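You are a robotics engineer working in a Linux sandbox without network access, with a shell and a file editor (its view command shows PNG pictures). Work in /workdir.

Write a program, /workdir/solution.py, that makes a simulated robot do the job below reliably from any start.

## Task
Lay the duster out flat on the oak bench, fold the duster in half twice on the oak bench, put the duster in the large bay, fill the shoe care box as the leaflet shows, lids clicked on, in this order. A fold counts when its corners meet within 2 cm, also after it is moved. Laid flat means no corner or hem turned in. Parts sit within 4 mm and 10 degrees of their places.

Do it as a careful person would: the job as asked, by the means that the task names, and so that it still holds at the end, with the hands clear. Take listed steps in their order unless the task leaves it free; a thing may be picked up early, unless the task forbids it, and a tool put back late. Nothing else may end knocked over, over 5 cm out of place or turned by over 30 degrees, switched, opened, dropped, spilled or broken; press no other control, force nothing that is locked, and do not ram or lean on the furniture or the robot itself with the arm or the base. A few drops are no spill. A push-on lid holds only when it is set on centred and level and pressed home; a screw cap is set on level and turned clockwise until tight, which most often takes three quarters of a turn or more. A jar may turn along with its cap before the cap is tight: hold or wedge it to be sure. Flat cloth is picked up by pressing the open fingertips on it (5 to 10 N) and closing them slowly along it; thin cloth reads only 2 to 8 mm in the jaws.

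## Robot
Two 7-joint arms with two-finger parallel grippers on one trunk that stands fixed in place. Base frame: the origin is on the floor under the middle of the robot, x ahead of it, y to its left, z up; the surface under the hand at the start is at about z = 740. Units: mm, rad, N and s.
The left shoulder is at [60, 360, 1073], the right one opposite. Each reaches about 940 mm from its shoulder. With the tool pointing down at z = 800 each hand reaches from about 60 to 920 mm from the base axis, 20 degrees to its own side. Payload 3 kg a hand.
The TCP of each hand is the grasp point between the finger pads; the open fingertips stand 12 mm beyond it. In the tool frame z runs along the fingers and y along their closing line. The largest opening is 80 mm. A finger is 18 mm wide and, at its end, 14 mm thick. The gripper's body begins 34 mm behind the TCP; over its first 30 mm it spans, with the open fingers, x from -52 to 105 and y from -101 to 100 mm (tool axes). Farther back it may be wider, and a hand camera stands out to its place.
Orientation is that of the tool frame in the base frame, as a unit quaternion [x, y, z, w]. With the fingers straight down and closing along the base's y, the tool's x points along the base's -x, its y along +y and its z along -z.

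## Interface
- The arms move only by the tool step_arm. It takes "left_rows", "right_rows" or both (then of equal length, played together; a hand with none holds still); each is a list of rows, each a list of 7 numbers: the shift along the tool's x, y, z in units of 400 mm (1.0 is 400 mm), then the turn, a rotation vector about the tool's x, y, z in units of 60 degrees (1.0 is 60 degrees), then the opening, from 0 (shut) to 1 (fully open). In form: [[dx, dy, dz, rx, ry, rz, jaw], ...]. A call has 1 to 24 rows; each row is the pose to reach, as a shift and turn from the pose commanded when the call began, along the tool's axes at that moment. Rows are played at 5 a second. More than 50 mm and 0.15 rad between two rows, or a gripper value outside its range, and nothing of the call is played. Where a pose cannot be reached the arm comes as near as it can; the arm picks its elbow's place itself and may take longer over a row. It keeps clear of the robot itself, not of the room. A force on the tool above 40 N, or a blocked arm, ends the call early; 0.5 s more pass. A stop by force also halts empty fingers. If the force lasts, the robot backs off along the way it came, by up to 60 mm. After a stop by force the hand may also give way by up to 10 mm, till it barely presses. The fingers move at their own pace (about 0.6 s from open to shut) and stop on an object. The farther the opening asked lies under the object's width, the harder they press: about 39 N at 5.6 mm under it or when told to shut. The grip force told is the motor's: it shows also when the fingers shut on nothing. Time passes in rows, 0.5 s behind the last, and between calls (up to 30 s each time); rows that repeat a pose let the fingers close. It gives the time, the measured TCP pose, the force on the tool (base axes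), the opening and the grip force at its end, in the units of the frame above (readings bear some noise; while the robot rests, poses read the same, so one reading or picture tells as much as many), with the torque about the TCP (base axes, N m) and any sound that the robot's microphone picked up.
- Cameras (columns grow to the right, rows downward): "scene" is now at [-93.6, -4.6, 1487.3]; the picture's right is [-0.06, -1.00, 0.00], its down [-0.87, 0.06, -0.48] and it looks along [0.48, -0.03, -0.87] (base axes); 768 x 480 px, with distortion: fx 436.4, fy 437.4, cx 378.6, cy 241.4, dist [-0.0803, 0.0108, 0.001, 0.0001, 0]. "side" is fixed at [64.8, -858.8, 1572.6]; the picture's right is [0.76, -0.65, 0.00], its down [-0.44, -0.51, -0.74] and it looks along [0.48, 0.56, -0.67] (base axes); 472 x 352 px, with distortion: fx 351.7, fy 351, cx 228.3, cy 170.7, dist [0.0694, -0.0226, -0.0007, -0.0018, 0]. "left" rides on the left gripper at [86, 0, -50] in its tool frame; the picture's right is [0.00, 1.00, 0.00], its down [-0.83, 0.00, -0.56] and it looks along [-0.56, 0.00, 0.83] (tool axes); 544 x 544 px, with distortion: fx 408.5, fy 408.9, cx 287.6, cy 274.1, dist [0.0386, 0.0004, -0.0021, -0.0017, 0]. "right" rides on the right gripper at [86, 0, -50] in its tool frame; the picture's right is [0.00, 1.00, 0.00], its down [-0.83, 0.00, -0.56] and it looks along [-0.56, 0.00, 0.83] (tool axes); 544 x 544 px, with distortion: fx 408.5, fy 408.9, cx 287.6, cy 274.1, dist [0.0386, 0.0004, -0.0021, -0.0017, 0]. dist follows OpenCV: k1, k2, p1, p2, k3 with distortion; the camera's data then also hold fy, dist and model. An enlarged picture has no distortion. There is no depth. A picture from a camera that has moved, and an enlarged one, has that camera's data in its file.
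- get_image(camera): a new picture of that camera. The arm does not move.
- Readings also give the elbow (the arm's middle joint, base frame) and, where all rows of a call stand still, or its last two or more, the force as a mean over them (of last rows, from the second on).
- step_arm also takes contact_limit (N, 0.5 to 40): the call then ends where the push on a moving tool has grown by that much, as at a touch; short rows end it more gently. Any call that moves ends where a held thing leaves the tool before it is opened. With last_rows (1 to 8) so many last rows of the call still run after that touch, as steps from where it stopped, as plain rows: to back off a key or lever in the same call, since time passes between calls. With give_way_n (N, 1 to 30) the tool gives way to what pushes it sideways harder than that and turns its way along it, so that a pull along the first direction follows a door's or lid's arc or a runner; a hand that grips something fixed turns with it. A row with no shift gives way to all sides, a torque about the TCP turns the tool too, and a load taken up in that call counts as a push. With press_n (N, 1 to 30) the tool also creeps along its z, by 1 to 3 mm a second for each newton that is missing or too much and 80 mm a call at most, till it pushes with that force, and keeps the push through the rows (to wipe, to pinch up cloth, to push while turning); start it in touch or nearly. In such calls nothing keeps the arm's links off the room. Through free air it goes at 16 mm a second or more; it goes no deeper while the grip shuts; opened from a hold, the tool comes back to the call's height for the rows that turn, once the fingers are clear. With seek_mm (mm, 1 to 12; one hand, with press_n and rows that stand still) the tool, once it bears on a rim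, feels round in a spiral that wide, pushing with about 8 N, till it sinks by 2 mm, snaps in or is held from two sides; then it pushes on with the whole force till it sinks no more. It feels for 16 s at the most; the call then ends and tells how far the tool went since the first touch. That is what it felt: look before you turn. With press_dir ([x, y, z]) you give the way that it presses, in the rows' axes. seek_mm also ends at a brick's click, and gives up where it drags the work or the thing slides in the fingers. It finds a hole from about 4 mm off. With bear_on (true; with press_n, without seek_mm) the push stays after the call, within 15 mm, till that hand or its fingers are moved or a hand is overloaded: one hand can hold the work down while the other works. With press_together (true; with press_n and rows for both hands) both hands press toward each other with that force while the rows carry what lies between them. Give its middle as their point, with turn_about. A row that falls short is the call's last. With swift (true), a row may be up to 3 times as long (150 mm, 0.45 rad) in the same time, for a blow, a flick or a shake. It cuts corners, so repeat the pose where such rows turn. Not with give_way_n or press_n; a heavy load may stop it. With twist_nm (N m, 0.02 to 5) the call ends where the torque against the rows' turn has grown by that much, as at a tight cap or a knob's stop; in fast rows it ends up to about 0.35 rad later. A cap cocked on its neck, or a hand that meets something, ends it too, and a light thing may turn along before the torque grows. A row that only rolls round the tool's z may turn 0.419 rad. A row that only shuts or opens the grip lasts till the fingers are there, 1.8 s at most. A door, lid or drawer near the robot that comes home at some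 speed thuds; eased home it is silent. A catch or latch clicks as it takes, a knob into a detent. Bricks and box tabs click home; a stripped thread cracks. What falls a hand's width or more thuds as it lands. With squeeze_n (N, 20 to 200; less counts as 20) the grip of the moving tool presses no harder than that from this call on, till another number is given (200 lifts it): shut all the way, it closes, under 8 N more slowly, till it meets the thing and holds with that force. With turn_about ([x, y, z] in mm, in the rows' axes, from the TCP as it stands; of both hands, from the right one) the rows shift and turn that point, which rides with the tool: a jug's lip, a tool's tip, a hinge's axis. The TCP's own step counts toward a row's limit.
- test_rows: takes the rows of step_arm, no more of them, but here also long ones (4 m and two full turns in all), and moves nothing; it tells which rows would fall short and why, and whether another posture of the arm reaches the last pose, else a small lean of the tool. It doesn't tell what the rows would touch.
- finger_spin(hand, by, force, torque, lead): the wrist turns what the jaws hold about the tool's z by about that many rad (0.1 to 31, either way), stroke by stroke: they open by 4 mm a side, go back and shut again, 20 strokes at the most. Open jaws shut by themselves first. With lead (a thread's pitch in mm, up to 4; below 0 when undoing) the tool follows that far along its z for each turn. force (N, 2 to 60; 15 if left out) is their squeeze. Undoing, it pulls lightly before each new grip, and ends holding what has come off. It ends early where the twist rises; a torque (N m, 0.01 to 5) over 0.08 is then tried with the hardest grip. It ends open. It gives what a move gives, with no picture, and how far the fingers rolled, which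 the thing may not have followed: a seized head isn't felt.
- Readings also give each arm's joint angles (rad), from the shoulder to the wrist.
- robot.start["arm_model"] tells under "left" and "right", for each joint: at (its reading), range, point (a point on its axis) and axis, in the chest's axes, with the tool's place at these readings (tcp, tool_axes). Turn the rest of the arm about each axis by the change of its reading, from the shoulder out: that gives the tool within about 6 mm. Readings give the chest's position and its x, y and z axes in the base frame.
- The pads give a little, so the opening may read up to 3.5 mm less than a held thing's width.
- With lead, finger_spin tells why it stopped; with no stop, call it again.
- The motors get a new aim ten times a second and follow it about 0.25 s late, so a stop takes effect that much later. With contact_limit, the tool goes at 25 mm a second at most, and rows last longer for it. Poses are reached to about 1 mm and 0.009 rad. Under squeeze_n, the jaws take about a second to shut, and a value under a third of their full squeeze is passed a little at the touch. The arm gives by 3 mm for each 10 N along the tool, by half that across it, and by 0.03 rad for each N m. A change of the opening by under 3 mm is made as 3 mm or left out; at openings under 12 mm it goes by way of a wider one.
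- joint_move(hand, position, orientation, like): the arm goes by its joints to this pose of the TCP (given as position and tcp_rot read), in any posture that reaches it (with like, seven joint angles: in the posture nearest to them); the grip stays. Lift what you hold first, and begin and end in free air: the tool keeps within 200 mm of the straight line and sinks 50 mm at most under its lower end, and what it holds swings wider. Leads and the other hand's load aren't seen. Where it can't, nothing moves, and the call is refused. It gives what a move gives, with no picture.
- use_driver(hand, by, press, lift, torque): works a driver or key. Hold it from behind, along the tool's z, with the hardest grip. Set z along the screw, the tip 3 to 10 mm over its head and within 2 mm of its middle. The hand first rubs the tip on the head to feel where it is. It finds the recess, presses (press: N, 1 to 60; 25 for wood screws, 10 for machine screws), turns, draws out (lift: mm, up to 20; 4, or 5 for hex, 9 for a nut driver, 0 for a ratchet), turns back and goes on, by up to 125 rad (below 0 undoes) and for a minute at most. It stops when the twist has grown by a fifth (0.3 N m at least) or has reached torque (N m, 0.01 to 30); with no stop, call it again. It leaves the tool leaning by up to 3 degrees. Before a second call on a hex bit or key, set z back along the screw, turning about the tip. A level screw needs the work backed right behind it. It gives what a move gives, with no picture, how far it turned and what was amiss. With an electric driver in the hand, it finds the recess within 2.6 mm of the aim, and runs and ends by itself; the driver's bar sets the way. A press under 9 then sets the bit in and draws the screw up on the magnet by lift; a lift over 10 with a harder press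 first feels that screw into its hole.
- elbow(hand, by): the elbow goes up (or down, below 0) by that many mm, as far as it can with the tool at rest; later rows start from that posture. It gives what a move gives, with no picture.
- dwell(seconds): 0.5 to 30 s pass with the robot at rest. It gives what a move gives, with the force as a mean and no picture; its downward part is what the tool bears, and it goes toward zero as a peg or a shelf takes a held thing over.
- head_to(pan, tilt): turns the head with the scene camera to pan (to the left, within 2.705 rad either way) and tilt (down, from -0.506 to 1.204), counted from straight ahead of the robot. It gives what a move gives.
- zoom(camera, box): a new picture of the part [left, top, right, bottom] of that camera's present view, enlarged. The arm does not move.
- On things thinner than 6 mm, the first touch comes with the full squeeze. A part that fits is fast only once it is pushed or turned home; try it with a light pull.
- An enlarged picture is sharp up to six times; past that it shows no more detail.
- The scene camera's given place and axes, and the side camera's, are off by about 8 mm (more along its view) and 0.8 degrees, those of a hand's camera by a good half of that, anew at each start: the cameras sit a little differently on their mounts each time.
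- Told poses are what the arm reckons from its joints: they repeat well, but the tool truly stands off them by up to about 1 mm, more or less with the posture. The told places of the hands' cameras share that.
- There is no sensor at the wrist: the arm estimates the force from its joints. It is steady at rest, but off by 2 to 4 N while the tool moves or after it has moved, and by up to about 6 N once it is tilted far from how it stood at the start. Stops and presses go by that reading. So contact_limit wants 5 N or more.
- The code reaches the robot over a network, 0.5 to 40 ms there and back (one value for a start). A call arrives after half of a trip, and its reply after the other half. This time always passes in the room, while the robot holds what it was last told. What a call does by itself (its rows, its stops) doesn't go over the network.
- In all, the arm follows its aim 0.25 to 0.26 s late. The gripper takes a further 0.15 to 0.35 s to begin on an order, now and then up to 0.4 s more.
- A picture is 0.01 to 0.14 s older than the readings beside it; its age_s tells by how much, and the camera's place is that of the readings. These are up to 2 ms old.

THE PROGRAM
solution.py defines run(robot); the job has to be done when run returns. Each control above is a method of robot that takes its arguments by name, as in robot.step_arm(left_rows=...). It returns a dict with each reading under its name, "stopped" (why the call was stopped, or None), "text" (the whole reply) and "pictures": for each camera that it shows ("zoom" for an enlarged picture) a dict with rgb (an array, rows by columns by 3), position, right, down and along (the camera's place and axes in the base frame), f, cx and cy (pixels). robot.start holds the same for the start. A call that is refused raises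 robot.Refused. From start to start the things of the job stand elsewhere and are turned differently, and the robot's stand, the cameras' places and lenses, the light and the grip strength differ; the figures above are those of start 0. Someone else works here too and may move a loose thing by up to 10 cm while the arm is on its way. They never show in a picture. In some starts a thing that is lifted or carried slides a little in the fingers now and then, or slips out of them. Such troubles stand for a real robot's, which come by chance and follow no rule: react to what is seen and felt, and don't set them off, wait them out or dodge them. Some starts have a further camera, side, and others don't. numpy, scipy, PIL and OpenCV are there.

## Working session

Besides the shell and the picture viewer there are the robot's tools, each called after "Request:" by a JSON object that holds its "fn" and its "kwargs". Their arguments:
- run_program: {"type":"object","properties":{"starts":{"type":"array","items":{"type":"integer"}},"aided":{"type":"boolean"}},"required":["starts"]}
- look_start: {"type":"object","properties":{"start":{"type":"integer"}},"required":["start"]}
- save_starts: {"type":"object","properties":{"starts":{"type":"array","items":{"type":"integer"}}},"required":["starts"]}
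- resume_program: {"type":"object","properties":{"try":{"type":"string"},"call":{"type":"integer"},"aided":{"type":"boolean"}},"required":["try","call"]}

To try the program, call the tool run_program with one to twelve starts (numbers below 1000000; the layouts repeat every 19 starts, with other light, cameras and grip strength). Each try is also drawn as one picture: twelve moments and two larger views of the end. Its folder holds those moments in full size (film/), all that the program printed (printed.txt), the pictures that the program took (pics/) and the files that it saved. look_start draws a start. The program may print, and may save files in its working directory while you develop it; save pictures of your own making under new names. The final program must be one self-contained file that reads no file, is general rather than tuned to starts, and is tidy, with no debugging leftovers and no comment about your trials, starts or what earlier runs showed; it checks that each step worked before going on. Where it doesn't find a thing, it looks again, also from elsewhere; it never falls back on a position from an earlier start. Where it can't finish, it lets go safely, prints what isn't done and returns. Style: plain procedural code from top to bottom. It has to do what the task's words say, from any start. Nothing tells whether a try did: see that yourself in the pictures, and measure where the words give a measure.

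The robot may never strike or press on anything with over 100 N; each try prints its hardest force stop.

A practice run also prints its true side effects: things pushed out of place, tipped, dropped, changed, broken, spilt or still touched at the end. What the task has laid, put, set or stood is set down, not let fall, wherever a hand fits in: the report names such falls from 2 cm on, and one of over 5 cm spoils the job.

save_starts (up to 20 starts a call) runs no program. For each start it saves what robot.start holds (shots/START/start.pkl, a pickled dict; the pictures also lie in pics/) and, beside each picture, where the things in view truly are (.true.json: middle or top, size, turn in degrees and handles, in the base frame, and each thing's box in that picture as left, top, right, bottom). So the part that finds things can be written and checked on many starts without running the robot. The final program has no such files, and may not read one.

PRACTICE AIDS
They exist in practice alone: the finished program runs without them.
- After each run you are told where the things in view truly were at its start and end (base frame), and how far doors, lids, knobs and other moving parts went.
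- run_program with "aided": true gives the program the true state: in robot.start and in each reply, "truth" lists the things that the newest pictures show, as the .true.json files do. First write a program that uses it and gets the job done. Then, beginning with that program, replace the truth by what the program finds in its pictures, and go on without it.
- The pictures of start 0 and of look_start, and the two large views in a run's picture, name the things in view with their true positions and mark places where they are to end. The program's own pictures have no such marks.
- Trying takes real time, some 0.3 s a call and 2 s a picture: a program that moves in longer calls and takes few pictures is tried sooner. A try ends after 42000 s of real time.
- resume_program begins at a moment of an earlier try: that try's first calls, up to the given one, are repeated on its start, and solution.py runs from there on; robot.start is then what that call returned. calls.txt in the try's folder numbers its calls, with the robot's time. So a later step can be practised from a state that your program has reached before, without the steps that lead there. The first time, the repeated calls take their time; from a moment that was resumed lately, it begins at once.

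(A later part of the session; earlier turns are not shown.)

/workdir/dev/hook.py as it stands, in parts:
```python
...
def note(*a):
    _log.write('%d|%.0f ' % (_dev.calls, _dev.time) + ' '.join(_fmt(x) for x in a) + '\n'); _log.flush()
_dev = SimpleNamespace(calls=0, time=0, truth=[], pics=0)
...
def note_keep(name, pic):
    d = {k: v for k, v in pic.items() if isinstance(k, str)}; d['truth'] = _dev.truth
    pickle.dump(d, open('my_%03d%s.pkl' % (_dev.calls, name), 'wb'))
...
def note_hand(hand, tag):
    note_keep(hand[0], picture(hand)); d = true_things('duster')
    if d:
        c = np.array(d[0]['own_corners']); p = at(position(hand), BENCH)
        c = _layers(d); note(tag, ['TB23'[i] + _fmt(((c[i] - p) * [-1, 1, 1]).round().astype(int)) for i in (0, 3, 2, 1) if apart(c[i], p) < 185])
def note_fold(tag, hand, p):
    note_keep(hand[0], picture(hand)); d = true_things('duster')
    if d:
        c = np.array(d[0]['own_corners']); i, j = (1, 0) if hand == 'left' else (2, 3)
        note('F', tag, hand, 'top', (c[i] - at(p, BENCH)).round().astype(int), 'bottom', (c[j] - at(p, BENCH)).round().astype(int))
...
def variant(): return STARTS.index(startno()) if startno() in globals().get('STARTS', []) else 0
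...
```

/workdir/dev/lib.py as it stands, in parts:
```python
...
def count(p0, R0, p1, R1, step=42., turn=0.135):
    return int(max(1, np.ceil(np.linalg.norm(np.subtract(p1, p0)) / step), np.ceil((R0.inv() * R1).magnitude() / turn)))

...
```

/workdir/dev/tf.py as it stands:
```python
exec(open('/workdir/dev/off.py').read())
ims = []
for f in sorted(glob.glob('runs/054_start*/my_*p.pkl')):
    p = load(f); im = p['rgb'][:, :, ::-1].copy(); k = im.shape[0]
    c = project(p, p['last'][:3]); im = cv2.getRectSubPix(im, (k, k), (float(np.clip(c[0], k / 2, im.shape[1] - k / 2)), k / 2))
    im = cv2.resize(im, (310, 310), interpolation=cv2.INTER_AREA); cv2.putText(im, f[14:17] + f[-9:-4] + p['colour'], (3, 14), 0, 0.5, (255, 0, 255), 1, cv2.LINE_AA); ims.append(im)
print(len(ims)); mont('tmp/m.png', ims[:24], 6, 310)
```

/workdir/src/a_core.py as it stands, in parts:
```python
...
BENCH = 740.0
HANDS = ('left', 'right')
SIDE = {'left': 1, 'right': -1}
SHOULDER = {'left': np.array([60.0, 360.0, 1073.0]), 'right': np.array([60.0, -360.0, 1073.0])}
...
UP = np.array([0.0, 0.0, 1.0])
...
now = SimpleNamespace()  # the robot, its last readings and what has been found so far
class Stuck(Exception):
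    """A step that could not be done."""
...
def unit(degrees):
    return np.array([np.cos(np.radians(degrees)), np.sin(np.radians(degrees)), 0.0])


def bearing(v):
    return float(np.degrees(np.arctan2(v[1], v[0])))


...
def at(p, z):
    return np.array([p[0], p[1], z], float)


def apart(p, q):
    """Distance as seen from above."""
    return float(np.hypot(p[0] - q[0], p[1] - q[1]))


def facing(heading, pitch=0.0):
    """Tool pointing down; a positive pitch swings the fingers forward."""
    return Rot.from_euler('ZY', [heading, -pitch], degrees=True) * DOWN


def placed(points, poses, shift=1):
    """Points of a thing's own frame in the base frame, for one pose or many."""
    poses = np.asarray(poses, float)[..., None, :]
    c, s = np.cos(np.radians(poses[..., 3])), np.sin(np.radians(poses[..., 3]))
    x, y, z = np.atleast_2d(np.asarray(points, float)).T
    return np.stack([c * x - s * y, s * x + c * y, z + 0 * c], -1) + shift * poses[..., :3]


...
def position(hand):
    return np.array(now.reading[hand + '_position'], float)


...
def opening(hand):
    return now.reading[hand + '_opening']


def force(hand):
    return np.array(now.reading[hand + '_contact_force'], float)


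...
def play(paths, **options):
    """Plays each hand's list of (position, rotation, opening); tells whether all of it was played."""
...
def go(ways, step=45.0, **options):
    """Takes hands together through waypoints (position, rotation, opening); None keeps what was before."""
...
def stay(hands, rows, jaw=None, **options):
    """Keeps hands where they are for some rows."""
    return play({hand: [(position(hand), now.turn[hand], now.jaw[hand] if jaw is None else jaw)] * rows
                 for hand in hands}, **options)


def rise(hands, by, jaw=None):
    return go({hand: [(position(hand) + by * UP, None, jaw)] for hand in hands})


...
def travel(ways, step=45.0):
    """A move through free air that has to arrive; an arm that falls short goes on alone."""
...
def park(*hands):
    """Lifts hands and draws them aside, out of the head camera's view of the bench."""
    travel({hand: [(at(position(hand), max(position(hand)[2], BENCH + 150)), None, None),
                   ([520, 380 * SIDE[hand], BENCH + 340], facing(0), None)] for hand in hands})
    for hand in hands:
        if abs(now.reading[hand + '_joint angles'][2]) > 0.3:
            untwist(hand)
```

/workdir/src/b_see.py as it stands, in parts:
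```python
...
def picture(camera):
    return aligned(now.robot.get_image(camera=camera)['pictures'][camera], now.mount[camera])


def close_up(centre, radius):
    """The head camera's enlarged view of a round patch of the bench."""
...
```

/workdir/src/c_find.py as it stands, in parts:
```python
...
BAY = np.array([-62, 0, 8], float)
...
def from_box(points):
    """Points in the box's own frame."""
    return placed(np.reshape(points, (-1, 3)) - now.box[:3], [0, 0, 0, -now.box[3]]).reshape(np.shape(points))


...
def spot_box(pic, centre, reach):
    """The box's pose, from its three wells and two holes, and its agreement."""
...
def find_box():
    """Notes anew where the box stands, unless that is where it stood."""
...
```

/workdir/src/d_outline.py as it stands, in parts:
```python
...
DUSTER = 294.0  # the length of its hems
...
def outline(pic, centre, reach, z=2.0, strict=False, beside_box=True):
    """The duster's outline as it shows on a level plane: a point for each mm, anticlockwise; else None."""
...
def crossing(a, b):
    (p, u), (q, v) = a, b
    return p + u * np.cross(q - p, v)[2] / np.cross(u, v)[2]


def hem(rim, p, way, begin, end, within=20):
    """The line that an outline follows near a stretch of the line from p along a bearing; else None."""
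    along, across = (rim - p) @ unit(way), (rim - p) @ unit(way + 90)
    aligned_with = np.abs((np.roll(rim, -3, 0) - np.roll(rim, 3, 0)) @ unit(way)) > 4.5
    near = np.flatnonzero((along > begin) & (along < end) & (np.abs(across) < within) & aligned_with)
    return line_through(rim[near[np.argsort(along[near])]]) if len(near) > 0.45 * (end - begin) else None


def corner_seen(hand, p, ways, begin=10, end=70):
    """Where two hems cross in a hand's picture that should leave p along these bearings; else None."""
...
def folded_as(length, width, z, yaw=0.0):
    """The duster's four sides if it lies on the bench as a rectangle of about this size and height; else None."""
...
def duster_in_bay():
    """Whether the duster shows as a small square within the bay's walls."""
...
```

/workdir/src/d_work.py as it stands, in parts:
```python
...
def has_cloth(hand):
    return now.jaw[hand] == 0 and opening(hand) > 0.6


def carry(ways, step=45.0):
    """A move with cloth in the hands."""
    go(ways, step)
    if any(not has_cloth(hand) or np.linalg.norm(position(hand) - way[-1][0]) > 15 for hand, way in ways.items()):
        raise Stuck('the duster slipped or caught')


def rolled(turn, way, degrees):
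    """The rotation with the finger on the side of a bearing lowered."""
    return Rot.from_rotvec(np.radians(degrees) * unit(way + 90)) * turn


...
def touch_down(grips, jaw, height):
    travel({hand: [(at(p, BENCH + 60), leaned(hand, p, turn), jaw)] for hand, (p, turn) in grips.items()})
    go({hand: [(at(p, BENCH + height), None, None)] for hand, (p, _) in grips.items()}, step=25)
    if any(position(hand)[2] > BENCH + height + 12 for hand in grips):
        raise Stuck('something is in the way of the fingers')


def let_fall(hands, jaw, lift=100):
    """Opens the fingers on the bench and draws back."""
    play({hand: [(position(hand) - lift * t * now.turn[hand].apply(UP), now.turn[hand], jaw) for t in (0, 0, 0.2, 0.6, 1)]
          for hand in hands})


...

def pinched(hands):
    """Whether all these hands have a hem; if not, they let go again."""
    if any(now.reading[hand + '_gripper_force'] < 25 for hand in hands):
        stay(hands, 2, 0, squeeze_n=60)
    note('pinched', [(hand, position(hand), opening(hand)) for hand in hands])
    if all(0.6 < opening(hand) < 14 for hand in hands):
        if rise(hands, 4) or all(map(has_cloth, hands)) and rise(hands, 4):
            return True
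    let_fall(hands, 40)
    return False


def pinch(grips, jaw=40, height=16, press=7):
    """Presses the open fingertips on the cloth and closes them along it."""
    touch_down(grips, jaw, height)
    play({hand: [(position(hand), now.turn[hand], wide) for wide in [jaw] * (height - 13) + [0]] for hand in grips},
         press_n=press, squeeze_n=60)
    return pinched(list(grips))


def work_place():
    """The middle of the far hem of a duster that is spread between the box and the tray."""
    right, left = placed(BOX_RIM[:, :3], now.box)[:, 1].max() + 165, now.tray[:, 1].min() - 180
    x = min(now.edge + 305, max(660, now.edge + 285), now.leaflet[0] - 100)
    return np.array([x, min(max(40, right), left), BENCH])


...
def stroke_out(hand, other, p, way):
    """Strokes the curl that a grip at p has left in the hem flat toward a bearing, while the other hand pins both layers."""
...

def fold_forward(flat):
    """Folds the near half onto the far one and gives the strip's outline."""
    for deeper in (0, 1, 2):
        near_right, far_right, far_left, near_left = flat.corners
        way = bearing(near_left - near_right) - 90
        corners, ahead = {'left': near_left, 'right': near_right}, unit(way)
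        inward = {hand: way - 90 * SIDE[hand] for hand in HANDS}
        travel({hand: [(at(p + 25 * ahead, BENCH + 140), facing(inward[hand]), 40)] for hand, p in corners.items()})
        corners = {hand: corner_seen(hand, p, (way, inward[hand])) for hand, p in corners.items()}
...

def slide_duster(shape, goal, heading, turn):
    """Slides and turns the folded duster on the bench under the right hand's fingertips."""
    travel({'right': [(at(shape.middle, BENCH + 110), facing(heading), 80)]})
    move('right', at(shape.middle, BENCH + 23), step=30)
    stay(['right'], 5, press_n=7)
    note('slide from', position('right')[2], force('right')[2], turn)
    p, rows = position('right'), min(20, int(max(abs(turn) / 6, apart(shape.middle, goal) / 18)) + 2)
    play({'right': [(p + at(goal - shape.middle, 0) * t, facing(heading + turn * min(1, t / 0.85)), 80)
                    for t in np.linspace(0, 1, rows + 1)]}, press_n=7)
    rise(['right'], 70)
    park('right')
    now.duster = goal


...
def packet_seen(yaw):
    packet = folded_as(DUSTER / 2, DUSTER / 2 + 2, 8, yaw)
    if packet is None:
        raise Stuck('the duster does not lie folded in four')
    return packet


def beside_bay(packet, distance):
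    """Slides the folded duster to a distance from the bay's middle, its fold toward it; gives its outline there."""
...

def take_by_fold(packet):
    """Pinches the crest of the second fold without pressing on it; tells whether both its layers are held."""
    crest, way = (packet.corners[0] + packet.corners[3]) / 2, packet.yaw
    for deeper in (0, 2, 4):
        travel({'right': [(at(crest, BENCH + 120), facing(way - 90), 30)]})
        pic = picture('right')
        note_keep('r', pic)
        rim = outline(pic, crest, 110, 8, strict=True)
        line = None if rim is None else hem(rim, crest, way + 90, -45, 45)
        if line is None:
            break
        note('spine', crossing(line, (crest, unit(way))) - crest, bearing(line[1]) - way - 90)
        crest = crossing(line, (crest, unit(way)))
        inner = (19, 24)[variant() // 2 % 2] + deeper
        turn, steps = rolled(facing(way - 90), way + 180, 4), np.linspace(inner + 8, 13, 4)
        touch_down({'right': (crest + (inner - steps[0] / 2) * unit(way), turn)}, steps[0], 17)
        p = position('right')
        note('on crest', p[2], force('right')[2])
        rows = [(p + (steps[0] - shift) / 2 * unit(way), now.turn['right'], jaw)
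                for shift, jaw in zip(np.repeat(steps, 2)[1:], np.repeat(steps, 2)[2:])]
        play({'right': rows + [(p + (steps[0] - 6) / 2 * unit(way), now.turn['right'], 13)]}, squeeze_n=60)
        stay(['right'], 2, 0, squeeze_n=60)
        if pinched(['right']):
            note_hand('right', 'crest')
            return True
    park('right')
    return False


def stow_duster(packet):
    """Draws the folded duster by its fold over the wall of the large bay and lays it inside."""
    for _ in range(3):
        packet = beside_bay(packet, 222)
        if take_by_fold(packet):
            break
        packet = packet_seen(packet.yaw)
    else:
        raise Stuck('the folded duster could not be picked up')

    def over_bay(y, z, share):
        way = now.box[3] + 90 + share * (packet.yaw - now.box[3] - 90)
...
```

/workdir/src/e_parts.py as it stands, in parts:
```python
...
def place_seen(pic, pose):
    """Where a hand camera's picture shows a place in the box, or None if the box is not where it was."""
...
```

```bash
cd /workdir && cp src/d_work.py dev/d_work_067.py.txt && python3 - <<'E'
import re
s=open('src/d_work.py').read()
def rep(a,b):
    global s
    assert s.count(a)==1,(a,s.count(a))
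    s=s.replace(a,b)
rep("return now.jaw[hand] == 0 and opening(hand) > 0.6","return now.jaw[hand] == 0 and opening(hand) > 0.6")
rep("now.tray[:, 1].min() - 180","now.tray[:, 1].min() - 170")
a=s.index('def fold_forward'); b=s.index('def slide_duster')
s=s[:a]+'''def take_near_hem(flat):
    """Pinches the two near corners across their hem; gives the outline as it was and the bearing of the far hem."""
    for deeper in (0, 1, 2):
        near_right, _, _, near_left = flat.corners
        way = bearing(near_left - near_right) - 90
        corners, inward = {'left': near_left, 'right': near_right}, {hand: way - 90 * SIDE[hand] for hand in HANDS}
        turns = {hand: facing(inward[hand], -(10 + 7 * deeper) * (apart(p, SHOULDER[hand]) < 300)) for hand, p in corners.items()}
        try:
            travel({hand: [(at(p + 25 * unit(way), BENCH + 140), turns[hand], 40)] for hand, p in corners.items()})
            corners = {hand: corner_seen(hand, p, (way, inward[hand])) for hand, p in corners.items()}
            if all(p is not None for p in corners.values()) and pinch(
                    {hand: (p + (12 + deeper) * unit(way) + 15 * unit(inward[hand]), turns[hand]) for hand, p in corners.items()}):
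                return flat, way
        except Stuck as trouble:
            note('trouble', trouble)
            rise(HANDS, 60)
        park(*HANDS)
        flat = folded_as(DUSTER, DUSTER, 4) or flat
    raise Stuck("the duster's hem could not be picked up")


def fold_forward(flat):
    """Folds the near half onto the far one and gives the strip's outline."""
    flat, way = take_near_hem(flat)
    start, ahead = {hand: position(hand) for hand in HANDS}, unit(way)

    def arc(corners, shares, half):
        middle, across = (corners['left'] + corners['right']) / 2, unit(bearing(corners['left'] - corners['right']))
        ends = {hand: middle + (SIDE[hand] * half + 3) * across - 30 * unit(bearing(across) - 90) for hand in HANDS}
        return {hand: [(at(start[hand] * (1 - t) + end * t, BENCH + 15 + 6 * t + 105 * abs(np.sin(np.pi * t)) ** 0.9),
                        facing(way - 90 * SIDE[hand]) if t > 0.3 else None, None) for t in shares] for hand, end in ends.items()}

    # The pinch has drawn the whole duster nearer, so its far corners are looked at again on the way.
    half = apart(*start.values()) / 2
    corners = {'left': flat.corners[2] - 17 * ahead, 'right': flat.corners[1] - 17 * ahead}
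    carry(arc(corners, np.arange(1, 14) / 16, half + 1.5))
    for hand, p in corners.items():
        seen = corner_seen(hand, p, (way + 180, way - 90 * SIDE[hand]), 3, 35)
        note('guess', hand, None if seen is None else p - seen)
        corners[hand] = p if seen is None or apart(p, seen) > 25 else seen
    carry(arc(corners, np.arange(14, 17) / 16, half - 0.5))

    grips = {hand: position(hand) for hand in HANDS}
    stay(HANDS, 2, 36)
    go({hand: [(grips[hand] + 28 * ahead - UP, None, None)] for hand in HANDS}, step=10)
    note_fold('open', 'left', grips['left']); note_fold('open', 'right', grips['right'])
    stroke_out('left', 'right', grips['left'], way)
    stroke_out('right', 'left', grips['right'], way)
    park(*HANDS)
    now.duster = now.duster + 55 * ahead
    strip = folded_as(DUSTER / 2 - 2, DUSTER, 5)
    if strip is None:
        raise Stuck('the first fold is not even')
    return strip


'''+s[b:]
a=s.index('def take_by_fold')
s=s[:a]+'''def take_by_fold(packet):
    """Pinches the crest of the second fold: the inner finger stays on the cloth while the outer one comes to it."""
    crest, way = (packet.corners[0] + packet.corners[3]) / 2, packet.yaw
    for inner, press in ((20, 6 * (variant() % 2)), (21, 6), (27, 7)):
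        travel({'right': [(at(crest, BENCH + 120), facing(way - 90), 30)]})
        pic = picture('right')
        note_keep('r', pic)
        rim = outline(pic, crest, 110, 8, strict=True)
        line = None if rim is None else hem(rim, crest, way + 90, -45, 45, 30)
        if line is None:
            break
        note('spine', crossing(line, (crest, unit(way))) - crest, bearing(line[1]) - way - 90)
        crest = crossing(line, (crest, unit(way)))
        turn, steps = rolled(facing(way - 90), way + 180, 3.5), np.linspace(inner + 8, 13, 4)
        touch_down({'right': (crest + (inner - steps[0] / 2) * unit(way), turn)}, steps[0], 17)
        options = dict(press_n=press) if press else {}
        if press:
            stay(['right'], 4, **options)
        p = position('right')
        note('on crest', p[2], force('right')[2], press)
        rows = [(p + (steps[0] - shift) / 2 * unit(way), now.turn['right'], jaw)
                for shift, jaw in zip(np.repeat(steps, 2)[1:], np.repeat(steps, 2)[2:])]
        play({'right': rows + [(p + (steps[0] - 6) / 2 * unit(way), now.turn['right'], 13)]}, squeeze_n=60, **options)
        stay(['right'], 2, 0, squeeze_n=60)
        if pinched(['right'], 1.4):
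            note_hand('right', 'crest')
            return True
    park('right')
    return False


def draw_into_bay(packet):
    """Draws the folded duster, held by its fold, over the wall of the large bay and lays it inside."""
    def over_bay(y, z, share):
        way = now.box[3] + 90 + share * (packet.yaw - now.box[3] - 90)
        return at(placed(BAY, now.box)[0] + y * unit(way), BENCH + z), facing(way - 90), None

    go({'right': [(at(position('right') - 10 * unit(packet.yaw), BENCH + 50), facing(packet.yaw - 90), None),
                  over_bay(105, 75, 1)]}, 22)
    if has_cloth('right') and place_seen(picture('right'), now.box) is None:
        now.box = max((now.box, 0.3), spot_box(close_up(now.box, 260), now.box, 220), key=lambda found: found[1])[0]
        note('box moved', now.box)
    if has_cloth('right'):
        go({'right': [over_bay(*point) for point in ((50, 75, 1), (5, 57, 0.7), (-46, 41, 0.3), (-66, 29, 0))]}, 22)
    note('drawn', opening('right'), from_box(position('right')) - BAY)
    let_fall(['right'], 30)
    park('right')


def stow_duster(packet):
    """Puts the folded duster in the large bay."""
    for _ in range(4):
        packet = beside_bay(packet, 222)
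        if take_by_fold(packet):
            draw_into_bay(packet)
            _dev.yaw = now.box[3] + 90
            find_box()
            if duster_in_bay():
                return
        packet = packet_seen(packet.yaw)
    raise Stuck('the duster does not go into the bay')
'''
rep('''def pinched(hands):
    """Whether all these hands have a hem; if not, they let go again."""''','''def pinched(hands, least=0.6):
    """Whether all these hands have cloth of a thickness; if not, they let go again."""''')
rep("if all(0.6 < opening(hand) < 14 for hand in hands):","if all(least < opening(hand) < 14 for hand in hands):")
open('src/d_work.py','w').write(s)
E
python3 dev/tf.py; grep -n "DROP\|LOST\|search\|doubt\|=====\|PRINT" runs/054_start*/log.txt | cut -c6-330
```

```text
53
054_start228/log.txt:15:42|68 ===== [brush,brown]
054_start228/log.txt:31:77|118 ===== [dauber,cream]
054_start228/log.txt:36:85|129 DROP left [dauber,cream]
054_start228/log.txt:37:86|130 LOST [dauber,cream] [596.2,137.8,876.1] 40.2
054_start228/log.txt:38:91|133 doubt [dauber,cream] 0.00 [0.01,-0.01,-0.04]
054_start228/log.txt:39:92|133 search [dauber,cream] [596.2,137.8,830.0,25.5] [] []
054_start228/log.txt:40:94|138 search [dauber,cream] [596.2,137.8,830.0,25.5] [[0.49,fallen dauber,[727.0,22.0,766.0,70.4]],[0.42,fallen dauber,[686.3,62.5,766.0,-113.1]]] [true-est [-82.0,166.0,14.0] tilt 93]
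054_start228/log.txt:43:101|150 doubt [fallen dauber,cream] 0.00 [-3.0,-0.22,-0.27]
054_start228/log.txt:44:102|150 search [fallen dauber,cream] [727.0,22.0,766.0,70.4] [] []
054_start228/log.txt:45:104|155 search [fallen dauber,cream] [727.0,22.0,766.0,70.4] [] []
054_start228/log.txt:53:108|164 PRINT Stopped the left hand does not get where it should
054_start228/log.txt:54:114|172 ===== [dauber,black]
054_start228/log.txt:65:136|204 DROP right [dauber,black]
054_start228/log.txt:66:137|205 LOST [dauber,black] [615.2,-220.1,876.2] 39.8
054_start228/log.txt:67:142|209 doubt [dauber,black] 0.00 [-3.0,-0.22,-0.27]
054_start228/log.txt:68:143|209 search [dauber,black] [615.2,-220.1,830.0,22.0] [[0.63,fallen dauber,[716.1,-212.1,766.0,-100.5]],[0.62,fallen dauber,[713.4,-234.7,766.0,-100.4]],[0.61,fallen dauber,[726.6,-127.1,766.0,86.4]],[0.59,fallen dauber,[599.5,-255.6,766.0,-89.5]],[0.39,fallen dauber,[613.6,-357.2,766.0,84.8]]] [tr
054_start228/log.txt:77:148|221 PRINT Stopped the right hand does not get where it should
054_start230/log.txt:15:42|70 ===== [brush,brown]
054_start230/log.txt:31:77|121 ===== [dauber,cream]
054_start230/log.txt:36:85|132 DROP left [dauber,cream]
054_start230/log.txt:37:86|133 LOST [dauber,cream] [643.3,141.2,876.5] 39.5
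054_start230/log.txt:38:91|136 doubt [dauber,cream] -0.02 [-0.14,0.02,0.05]
054_start230/log.txt:39:92|136 search [dauber,cream] [643.3,141.2,830.0,27.3] [[0.51,fallen dauber,[667.9,117.3,766.0,-91.1]]] [true-est [4.1,37.7,3.0] tilt 85]
054_start230/log.txt:60:139|217 ===== [dauber,black]
054_start230/log.txt:71:161|250 DROP right [dauber,black]
054_start230/log.txt:72:162|251 LOST [dauber,black] [722.0,-135.4,876.8] 40.4
054_start230/log.txt:73:167|255 doubt [dauber,black] 0.00 [-3.0,-0.13,-0.20]
054_start230/log.txt:74:168|255 search [dauber,black] [722.0,-135.4,830.0,24.0] [[0.65,fallen dauber,[778.2,-129.3,766.0,-93.8]],[0.64,fallen dauber,[778.4,-43.9,766.0,93.9]],[0.57,fallen dauber,[764.0,-1.5,766.0,92.1]],[0.55,fallen dauber,[710.0,-107.9,766.0,-106.5]],[0.55,fallen dauber,[764.0,-23.5,766.0,91.9]],[0.51,fall
054_start230/log.txt:83:173|267 PRINT Stopped the right hand does not get where it should
054_start234/log.txt:15:42|68 ===== [brush,brown]
054_start234/log.txt:28:65|100 LOST [brush,brown] [557.9,-83.3,823.3] 0.00
054_start234/log.txt:29:70|104 doubt [brush,brown] 0.00 [-2.8,-0.23,-0.31]
054_start234/log.txt:30:71|104 search [brush,brown] [557.9,-83.3,777.0,80.0] [[0.65,brush,[550.1,-27.3,777.0,76.0]]] [true-est [-0.06,0.33,0.00] tilt 0]
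054_start234/log.txt:34:83|119 doubt [brush,brown] 0.00 [-2.8,-0.24,-0.32]
054_start234/log.txt:35:84|119 search [brush,brown] [550.1,-27.3,777.0,76.0] [[0.54,brush,[623.1,6.5,777.0,74.8]]] [true-est [-4.1,1.5,0.00] tilt 0]
054_start234/log.txt:49:121|164 doubt [brush,brown] 0.17 [-2.8,-0.24,-0.31]
054_start234/log.txt:50:122|164 search [brush,brown] [542.8,40.4,777.0,58.4] [[0.53,brush,[540.8,35.4,777.0,58.3]]] [true-est [2.2,4.6,0.00] tilt 0]
054_start234/log.txt:60:140|190 ===== [dauber,cream]
054_start234/log.txt:65:148|201 DROP left [dauber,cream]
054_start234/log.txt:66:149|202 LOST [dauber,cream] [564.5,96.8,876.1] 40.6
054_start234/log.txt:68:154|205 doubt [dauber,cream] -0.09 [-0.11,0.01,0.01]
054_start234/log.txt:69:155|205 search [dauber,cream] [564.5,96.8,830.0,28.8] [[0.52,fallen dauber,[688.7,-18.4,766.0,-114.1]],[0.52,fallen dauber,[668.5,174.6,766.0,89.0]],[0.46,fallen dauber,[670.1,77.9,766.0,83.2]],[0.44,fallen dauber,[668.7,115.3,766.0,83.2]],[0.43,fallen dauber,[557.0,51.9,766.0,-103.0]]] [true-est [-1
054_start234/log.txt:73:162|217 doubt [fallen dauber,cream] 0.00 [-2.8,-0.23,-0.32]
054_start234/log.txt:74:163|217 search [fallen dauber,cream] [688.7,-18.4,766.0,-114.1] [[0.61,fallen dauber,[705.1,-97.2,766.0,94.1]],[0.54,fallen dauber,[711.9,-20.7,766.0,-113.4]],[0.51,fallen dauber,[686.0,95.1,766.0,-89.2]],[0.51,fallen dauber,[686.5,33.4,766.0,94.2]],[0.47,fallen dauber,[692.5,-57.6,766.0,89.2]],[0.47
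054_start234/log.txt:80:171|230 doubt [fallen dauber,cream] 0.00 [-2.8,-0.23,-0.31]
054_start234/log.txt:81:172|230 search [fallen dauber,cream] [705.1,-97.2,766.0,94.1] [[0.62,fallen dauber,[728.4,-186.3,766.0,-91.7]],[0.61,fallen dauber,[732.9,-206.9,766.0,-88.9]],[0.54,fallen dauber,[729.0,-101.4,766.0,93.3]],[0.53,fallen dauber,[729.5,-25.2,766.0,-110.7]],[0.52,fallen dauber,[712.4,-140.3,766.0,97.5]],
054_start234/log.txt:89:183|246 doubt [fallen dauber,cream] 0.00 [-2.8,-0.23,-0.31]
054_start234/log.txt:90:184|246 search [fallen dauber,cream] [728.4,-186.3,766.0,-91.7] [[0.60,fallen dauber,[753.6,-189.6,766.0,-86.7]],[0.57,fallen dauber,[742.5,-92.7,766.0,100.0]],[0.54,fallen dauber,[760.4,-210.7,766.0,-82.7]],[0.47,fallen dauber,[741.7,-35.1,766.0,-109.9]],[0.43,fallen dauber,[735.4,-156.2,766.0,99.1]
054_start234/log.txt:97:195|262 doubt [fallen dauber,cream] 0.00 [-2.8,-0.23,-0.31]
054_start234/log.txt:98:196|262 search [fallen dauber,cream] [753.6,-189.6,766.0,-86.7] [[0.53,fallen dauber,[802.6,-212.7,766.0,-82.1]],[0.51,fallen dauber,[777.7,-103.0,766.0,107.9]],[0.44,fallen dauber,[774.2,-39.7,766.0,-104.2]],[0.44,fallen dauber,[759.5,-116.1,766.0,104.2]],[0.41,fallen dauber,[774.6,-185.0,766.0,-79.
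054_start234/log.txt:110:210|285 doubt [fallen dauber,cream] 0.00 [-2.8,-0.23,-0.31]
054_start234/log.txt:111:211|285 search [fallen dauber,cream] [802.6,-212.7,766.0,-82.1] [[0.49,fallen dauber,[808.7,-101.6,766.0,105.5]],[0.46,fallen dauber,[835.0,-197.8,766.0,-75.1]],[0.46,fallen dauber,[796.9,-157.0,766.0,107.2]],[0.45,fallen dauber,[813.7,-217.5,766.0,-76.7]],[0.43,fallen dauber,[781.3,-100.9,766.0,105
054_start234/log.txt:117:221|302 doubt [fallen dauber,cream] 0.00 [-2.8,-0.23,-0.31]
054_start234/log.txt:118:222|302 search [fallen dauber,cream] [808.7,-101.6,766.0,105.5] [[0.55,fallen dauber,[905.2,-192.5,766.0,-69.5]],[0.54,fallen dauber,[863.0,-94.5,766.0,116.0]],[0.51,fallen dauber,[842.8,-24.7,766.0,-95.1]],[0.41,fallen dauber,[842.0,-105.0,766.0,116.2]],[0.41,fallen dauber,[776.2,47.1,766.0,116.9]]
054_start234/log.txt:127:226|313 PRINT Stopped the right hand does not get where it should
054_start234/log.txt:128:232|321 ===== [dauber,black]
054_start234/log.txt:140:254|353 DROP right [dauber,black]
054_start234/log.txt:141:255|354 LOST [dauber,black] [633.7,-259.0,875.4] 39.6
054_start234/log.txt:143:260|357 doubt [dauber,black] 0.00 [-2.8,-0.23,-0.31]
054_start234/log.txt:144:261|357 search [dauber,black] [633.7,-259.0,830.0,25.2] [[0.72,dauber,[629.3,-220.3,830.0,-17.4]],[0.56,fallen dauber,[694.8,-240.6,766.0,-16.7]],[0.38,fallen dauber,[621.9,-319.7,766.0,56.1]],[0.37,fallen dauber,[609.6,-339.0,766.0,57.3]]] [true-est [0.68,0.33,0.00] tilt 0]
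054_start234/log.txt:145:261|357 doubt [fallen dauber,cream] 0.00 [-2.8,-0.23,-0.31]
054_start234/log.txt:146:262|357 search [fallen dauber,cream] [905.2,-192.5,766.0,-69.5] [[0.54,fallen dauber,[905.5,-192.9,766.0,-69.4]],[0.46,fallen dauber,[866.5,-95.3,766.0,119.5]]] [true-est [-275.5,-27.1,64.0] tilt 0]
054_start239/log.txt:15:42|67 ===== [brush,brown]
054_start239/log.txt:30:74|112 ===== [dauber,cream]
054_start239/log.txt:35:82|124 DROP left [dauber,cream]
054_start239/log.txt:36:83|125 LOST [dauber,cream] [551.4,-32.6,875.9] 39.7
054_start239/log.txt:37:88|130 doubt [dauber,cream] 0.00 [-3.0,-0.17,-0.28]
054_start239/log.txt:38:89|130 search [dauber,cream] [551.4,-32.6,830.0,23.5] [[0.54,fallen dauber,[690.5,-117.1,766.0,-115.4]]] [true-est [-139.5,108.1,8.0] tilt 85]
054_start239/log.txt:47:100|151 doubt [fallen dauber,cream] 0.00 [-3.0,-0.17,-0.28]
054_start239/log.txt:48:101|151 search [fallen dauber,cream] [690.5,-117.1,766.0,-115.4] [[0.57,fallen dauber,[708.2,-182.1,766.0,93.9]],[0.53,fallen dauber,[695.7,-152.9,766.0,-88.6]],[0.53,fallen dauber,[716.0,-118.8,766.0,-114.9]],[0.46,fallen dauber,[690.4,-67.4,766.0,94.2]],[0.45,fallen dauber,[749.7,-28.0,766.0,74.2]]
054_start239/log.txt:55:112|168 doubt [fallen dauber,cream] 0.00 [-3.0,-0.17,-0.28]
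054_start239/log.txt:56:113|168 search [fallen dauber,cream] [708.2,-182.1,766.0,93.9] [[0.59,fallen dauber,[762.2,-286.2,766.0,-89.2]],[0.57,fallen dauber,[766.4,-307.8,766.0,-87.3]],[0.56,fallen dauber,[754.7,-201.3,766.0,99.8]],[0.50,fallen dauber,[756.2,-125.5,766.0,-111.1]],[0.43,fallen dauber,[783.8,-34.3,766.0,77.9]]
054_start239/log.txt:61:123|185 doubt [fallen dauber,cream] 0.00 [-3.0,-0.17,-0.27]
054_start239/log.txt:62:124|185 search [fallen dauber,cream] [762.2,-286.2,766.0,-89.2] [[0.52,fallen dauber,[775.9,-191.1,766.0,107.0]],[0.51,fallen dauber,[798.0,-302.6,766.0,-84.4]],[0.45,fallen dauber,[774.4,-140.7,766.0,-108.4]],[0.44,fallen dauber,[763.9,-163.0,766.0,90.2]],[0.43,fallen dauber,[761.5,-221.1,766.0,103.
054_start239/log.txt:67:134|201 doubt [fallen dauber,cream] 0.00 [-3.0,-0.17,-0.27]
054_start239/log.txt:68:135|201 search [fallen dauber,cream] [775.9,-191.1,766.0,107.0] [[0.51,fallen dauber,[809.2,-206.9,766.0,108.8]],[0.48,fallen dauber,[804.1,-132.5,766.0,-104.2]],[0.47,fallen dauber,[784.4,-192.6,766.0,106.5]],[0.44,fallen dauber,[821.9,-41.2,766.0,82.8]],[0.42,fallen dauber,[814.7,-318.3,766.0,101.2
054_start239/log.txt:72:146|219 doubt [fallen dauber,cream] 0.00 [-3.0,-0.16,-0.27]
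054_start239/log.txt:73:147|219 search [fallen dauber,cream] [809.2,-206.9,766.0,108.8] [[0.54,fallen dauber,[921.8,-300.1,766.0,-70.1]],[0.48,fallen dauber,[861.0,-128.8,766.0,-96.1]],[0.48,fallen dauber,[883.3,-199.9,766.0,112.3]],[0.41,fallen dauber,[850.8,-190.4,766.0,113.2]],[0.41,fallen dauber,[796.5,-59.5,766.0,115.8
054_start239/log.txt:82:151|231 PRINT Stopped the right hand does not get where it should
054_start239/log.txt:83:157|239 ===== [dauber,black]
054_start239/log.txt:94:179|273 DROP right [dauber,black]
054_start239/log.txt:95:180|274 LOST [dauber,black] [637.5,-328.6,875.2] 40.1
054_start239/log.txt:96:185|277 doubt [dauber,black] 0.00 [-3.0,-0.16,-0.27]
054_start239/log.txt:97:186|277 search [dauber,black] [637.5,-328.6,846.0,19.5] [[0.48,fallen dauber,[622.2,-347.4,782.0,-114.8]],[0.45,fallen dauber,[597.6,-358.0,782.0,-119.8]]] [true-est [14.8,32.4,-3.0] tilt 90]
054_start239/log.txt:98:186|277 doubt [fallen dauber,cream] 0.00 [-3.0,-0.16,-0.27]
054_start239/log.txt:99:187|277 search [fallen dauber,cream] [921.8,-300.1,766.0,-70.1] [[0.52,fallen dauber,[912.5,-287.5,766.0,-73.4]],[0.46,fallen dauber,[882.5,-199.0,766.0,112.6]],[0.35,fallen dauber,[854.0,-177.9,766.0,84.4]]] [true-est [-275.5,-27.5,13.0] tilt 90]
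054_start239/log.txt:103:199|296 doubt [fallen dauber,black] 0.00 [-3.0,-0.16,-0.27]
054_start239/log.txt:104:200|296 search [fallen dauber,black] [622.2,-347.4,782.0,-114.8] [[0.55,fallen dauber,[612.3,-343.3,782.0,-117.6]],[0.45,fallen dauber,[597.3,-357.8,782.0,-120.8]]] [true-est [24.7,28.3,-3.0] tilt 90]
054_start239/log.txt:105:200|296 doubt [fallen dauber,cream] 0.00 [-3.0,-0.16,-0.27]
054_start239/log.txt:106:201|296 search [fallen dauber,cream] [912.5,-287.5,766.0,-73.4] [[0.53,fallen dauber,[920.9,-299.1,766.0,-70.5]],[0.47,fallen dauber,[882.0,-197.4,766.0,112.4]],[0.47,fallen dauber,[859.0,-140.7,766.0,-97.3]],[0.37,fallen dauber,[854.2,-177.8,766.0,85.4]]] [true-est [-283.9,-15.9,13.0] tilt 90]
054_start239/log.txt:110:213|314 doubt [fallen dauber,black] 0.00 [-3.0,-0.16,-0.27]
054_start239/log.txt:111:214|314 search [fallen dauber,black] [612.3,-343.3,782.0,-117.6] [[0.48,fallen dauber,[621.5,-347.3,782.0,-115.5]],[0.40,fallen dauber,[596.9,-358.9,782.0,61.2]],[0.34,fallen dauber,[551.7,-443.2,782.0,-106.6]]] [true-est [15.5,32.3,-3.0] tilt 90]
054_start239/log.txt:112:214|314 doubt [fallen dauber,cream] 0.00 [-3.0,-0.16,-0.27]
054_start239/log.txt:113:215|314 search [fallen dauber,cream] [920.9,-299.1,766.0,-70.5] [[0.54,fallen dauber,[921.0,-299.0,766.0,-70.4]],[0.48,fallen dauber,[913.0,-278.6,766.0,-69.6]],[0.45,fallen dauber,[883.5,-200.1,766.0,112.1]],[0.35,fallen dauber,[855.9,-180.0,766.0,83.6]],[0.31,fallen dauber,[852.9,-152.6,766.0,89.0
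054_start239/log.txt:117:227|332 doubt [fallen dauber,black] 0.00 [-3.0,-0.16,-0.27]
054_start239/log.txt:118:228|332 search [fallen dauber,black] [621.5,-347.3,782.0,-115.5] [[0.48,fallen dauber,[621.7,-347.3,782.0,-115.1]],[0.41,fallen dauber,[584.1,-347.4,782.0,62.2]]] [true-est [15.3,32.3,-3.0] tilt 90]
054_start239/log.txt:119:228|332 doubt [fallen dauber,cream] 0.00 [-3.0,-0.16,-0.27]
054_start239/log.txt:120:229|332 search [fallen dauber,cream] [921.0,-299.0,766.0,-70.4] [[0.51,fallen dauber,[916.8,-288.1,766.0,-70.2]],[0.46,fallen dauber,[881.2,-194.5,766.0,112.3]],[0.36,fallen dauber,[856.5,-180.0,766.0,82.1]],[0.34,fallen dauber,[855.4,-159.0,766.0,85.5]]] [true-est [-279.8,-26.9,13.0] tilt 90]
054_start239/log.txt:124:241|351 doubt [fallen dauber,black] 0.00 [-3.0,-0.16,-0.27]
054_start239/log.txt:125:242|351 search [fallen dauber,black] [621.7,-347.3,782.0,-115.1] [[0.49,fallen dauber,[617.5,-345.6,782.0,-113.2]],[0.46,fallen dauber,[597.5,-357.9,782.0,-120.1]]] [true-est [19.5,30.6,-3.0] tilt 90]
054_start239/log.txt:126:242|351 doubt [fallen dauber,cream] 0.00 [-3.0,-0.16,-0.27]
054_start239/log.txt:127:243|351 search [fallen dauber,cream] [916.8,-288.1,766.0,-70.2] [[0.53,fallen dauber,[921.6,-300.3,766.0,-69.9]],[0.52,fallen dauber,[880.5,-201.0,766.0,114.9]],[0.45,fallen dauber,[858.1,-137.7,766.0,-98.1]],[0.37,fallen dauber,[854.0,-178.0,766.0,85.3]]] [true-est [-284.6,-14.7,13.0] tilt 90]
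054_start239/log.txt:131:255|369 doubt [fallen dauber,black] 0.00 [-3.0,-0.16,-0.27]
054_start239/log.txt:132:256|369 search [fallen dauber,black] [617.5,-345.6,782.0,-113.2] [[0.50,fallen dauber,[617.7,-345.9,782.0,-113.1]],[0.44,fallen dauber,[597.3,-358.0,782.0,-120.8]]] [true-est [19.3,30.9,-3.0] tilt 90]
054_start239/log.txt:133:256|369 doubt [fallen dauber,cream] 0.00 [-3.0,-0.16,-0.27]
054_start239/log.txt:134:257|369 search [fallen dauber,cream] [921.6,-300.3,766.0,-69.9] [[0.51,fallen dauber,[918.9,-294.7,766.0,-70.3]],[0.50,fallen dauber,[879.4,-198.6,766.0,115.4]],[0.36,fallen dauber,[856.0,-178.1,766.0,82.3]]] [true-est [-281.9,-20.3,13.0] tilt 90]
054_start239/log.txt:138:269|387 doubt [fallen dauber,black] 0.00 [-3.0,-0.16,-0.27]
054_start239/log.txt:139:270|387 search [fallen dauber,black] [617.7,-345.9,782.0,-113.1] [[0.49,fallen dauber,[622.0,-347.1,782.0,-115.2]],[0.42,fallen dauber,[596.9,-358.7,782.0,61.6]],[0.32,fallen dauber,[550.4,-450.2,782.0,-104.7]]] [true-est [15.0,32.1,-3.0] tilt 90]
054_start239/log.txt:140:270|387 doubt [fallen dauber,cream] 0.00 [-3.0,-0.16,-0.27]
054_start239/log.txt:141:271|387 search [fallen dauber,cream] [918.9,-294.7,766.0,-70.3] [[0.55,fallen dauber,[921.2,-300.2,766.0,-70.2]],[0.51,fallen dauber,[879.5,-198.4,766.0,114.8]],[0.33,fallen dauber,[854.5,-180.3,766.0,84.1]],[0.32,fallen dauber,[855.7,-158.6,766.0,87.6]]] [true-est [-284.2,-14.8,13.0] tilt 90]
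054_start239/log.txt:145:283|406 doubt [fallen dauber,black] 0.00 [-3.0,-0.16,-0.27]
054_start239/log.txt:146:284|406 search [fallen dauber,black] [622.0,-347.1,782.0,-115.2] [[0.49,fallen dauber,[617.3,-345.9,782.0,-113.5]],[0.46,fallen dauber,[597.7,-358.1,782.0,-120.0]]] [true-est [19.7,30.9,-3.0] tilt 90]
054_start239/log.txt:147:284|406 doubt [fallen dauber,cream] 0.00 [-3.0,-0.16,-0.27]
054_start239/log.txt:148:285|406 search [fallen dauber,cream] [921.2,-300.2,766.0,-70.2] [[0.51,fallen dauber,[917.4,-290.3,766.0,-70.2]],[0.46,fallen dauber,[883.2,-199.8,766.0,112.5]],[0.34,fallen dauber,[855.2,-180.2,766.0,84.5]],[0.34,fallen dauber,[854.9,-158.8,766.0,86.0]]] [true-est [-280.4,-24.7,13.0] tilt 90]
054_start239/log.txt:152:297|425 doubt [fallen dauber,black] 0.00 [-3.0,-0.16,-0.27]
054_start239/log.txt:153:298|425 search [fallen dauber,black] [617.3,-345.9,782.0,-113.5] [[0.46,fallen dauber,[619.7,-346.8,782.0,-117.8]],[0.41,fallen dauber,[597.0,-358.6,782.0,61.1]]] [true-est [17.3,31.8,-3.0] tilt 90]
054_start239/log.txt:154:298|425 doubt [fallen dauber,cream] 0.00 [-3.0,-0.16,-0.27]
054_start239/log.txt:155:299|425 search [fallen dauber,cream] [917.4,-290.3,766.0,-70.2] [[0.53,fallen dauber,[910.5,-280.5,766.0,-72.5]],[0.51,fallen dauber,[880.9,-200.8,766.0,114.8]],[0.47,fallen dauber,[860.0,-140.6,766.0,-96.9]],[0.37,fallen dauber,[853.8,-177.8,766.0,85.8]]] [true-est [-273.5,-34.5,13.0] tilt 90]
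054_start239/log.txt:159:311|442 doubt [fallen dauber,black] 0.00 [-3.0,-0.16,-0.27]
054_start239/log.txt:160:312|442 search [fallen dauber,black] [619.7,-346.8,782.0,-117.8] [[0.47,fallen dauber,[621.9,-347.2,782.0,-115.1]],[0.45,fallen dauber,[582.6,-350.6,782.0,61.4]]] [true-est [15.1,32.2,-3.0] tilt 90]
054_start239/log.txt:161:312|442 doubt [fallen dauber,cream] 0.00 [-3.0,-0.16,-0.27]
054_start239/log.txt:162:313|442 search [fallen dauber,cream] [910.5,-280.5,766.0,-72.5] [[0.52,fallen dauber,[921.8,-300.8,766.0,-70.2]],[0.49,fallen dauber,[880.4,-200.3,766.0,115.2]],[0.48,fallen dauber,[859.7,-128.9,766.0,-97.0]]] [true-est [-284.8,-14.2,13.0] tilt 90]
054_start239/log.txt:166:325|460 doubt [fallen dauber,black] 0.00 [-3.0,-0.16,-0.27]
054_start239/log.txt:167:326|460 search [fallen dauber,black] [621.9,-347.2,782.0,-115.1] [[0.48,fallen dauber,[622.1,-347.3,782.0,-115.0]],[0.46,fallen dauber,[597.4,-357.9,782.0,-120.6]],[0.34,fallen dauber,[552.7,-443.5,782.0,-104.8]]] [true-est [14.9,32.3,-3.0] tilt 90]
054_start239/log.txt:168:326|460 doubt [fallen dauber,cream] 0.00 [-3.0,-0.16,-0.27]
054_start239/log.txt:169:327|460 search [fallen dauber,cream] [921.8,-300.8,766.0,-70.2] [[0.53,fallen dauber,[912.2,-286.7,766.0,-73.4]],[0.45,fallen dauber,[882.5,-198.4,766.0,112.0]],[0.35,fallen dauber,[855.3,-158.7,766.0,86.4]],[0.33,fallen dauber,[856.0,-180.3,766.0,82.2]]] [true-est [-275.2,-28.3,13.0] tilt 90]
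054_start239/log.txt:170:327|460 PRINT Stopped the black dauber does not go into its place
054_start240/log.txt:16:43|72 ===== [brush,brown]
054_start240/log.txt:31:75|120 ===== [dauber,cream]
054_start240/log.txt:36:83|132 DROP left [dauber,cream]
054_start240/log.txt:37:84|133 LOST [dauber,cream] [543.6,-133.5,876.9] 40.3
054_start240/log.txt:38:89|137 doubt [dauber,cream] 0.00 [-3.0,-0.15,-0.25]
054_start240/log.txt:39:90|137 search [dauber,cream] [543.6,-133.5,830.0,18.8] [[0.56,fallen dauber,[550.2,-142.2,766.0,-100.3]]] [true-est [7.8,32.2,5.0] tilt 85]
054_start240/log.txt:60:136|215 ===== [dauber,black]
054_start240/log.txt:71:158|248 DROP right [dauber,black]
054_start240/log.txt:72:159|249 LOST [dauber,black] [621.8,-446.9,875.7] 39.9
054_start240/log.txt:73:164|252 doubt [dauber,black] 0.00 [-3.0,-0.15,-0.25]
054_start240/log.txt:74:165|252 search [dauber,black] [621.8,-446.9,846.0,14.7] [[0.62,dauber,[595.1,-385.3,846.0,-29.6]],[0.62,fallen dauber,[670.2,-349.7,782.0,-96.8]],[0.48,fallen dauber,[665.1,-425.2,782.0,-29.9]],[0.45,fallen dauber,[658.1,-328.8,782.0,-94.1]],[0.38,fallen dauber,[584.4,-432.8,782.0,64.6]]] [true-est [
054_start240/log.txt:81:176|267 doubt [fallen dauber,black] 0.00 [-3.0,-0.15,-0.25]
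054_start240/log.txt:82:177|267 search [fallen dauber,black] [686.8,-357.4,766.0,-96.8] [[0.67,dauber,[611.6,-394.7,830.0,-29.7]],[0.50,fallen dauber,[697.3,-214.6,766.0,-89.2]],[0.49,fallen dauber,[673.3,-430.8,766.0,-30.6]],[0.39,fallen dauber,[599.8,-440.6,766.0,63.9]]] [true-est [-1.6,-0.26,0.00] tilt 1]
054_start243/log.txt:15:42|68 ===== [brush,brown]
054_start243/log.txt:26:70|107 doubt [brush,brown] -0.02 [-2.9,-0.18,-0.25]
054_start243/log.txt:27:71|107 search [brush,brown] [600.0,35.3,777.0,81.2] [[0.64,brush,[615.0,114.9,777.0,82.3]]] [true-est [-2.0,2.1,0.00] tilt 0]
054_start243/log.txt:36:89|135 ===== [dauber,cream]
054_start243/log.txt:41:97|147 DROP left [dauber,cream]
054_start243/log.txt:42:98|148 LOST [dauber,cream] [685.9,167.5,876.0] 39.8
054_start243/log.txt:43:103|152 doubt [dauber,cream] -0.00 [-0.04,-0.02,-0.02]
054_start243/log.txt:44:104|152 search [dauber,cream] [685.9,167.5,830.0,24.3] [[0.46,fallen dauber,[718.1,147.7,766.0,-95.9]]] [true-est [5.9,38.3,5.0] tilt 85]
054_start243/log.txt:53:108|162 PRINT Stopped the right hand does not get where it should
054_start243/log.txt:54:114|171 ===== [dauber,black]
054_start243/log.txt:65:136|202 DROP right [dauber,black]
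054_start243/log.txt:66:137|203 LOST [dauber,black] [703.6,-136.0,875.8] 40.5
054_start243/log.txt:67:142|207 doubt [dauber,black] 0.00 [-2.9,-0.17,-0.25]
054_start243/log.txt:68:143|207 search [dauber,black] [703.6,-136.0,830.0,21.3] [[0.70,dauber,[685.1,-104.1,830.0,-7.9]],[0.59,fallen dauber,[838.5,-184.2,766.0,-92.9]],[0.55,fallen dauber,[816.7,-55.7,766.0,94.5]],[0.53,fallen dauber,[753.7,-113.6,766.0,-7.8]],[0.51,fallen dauber,[816.7,-27.8,766.0,94.1]],[0.44,fallen daub
```

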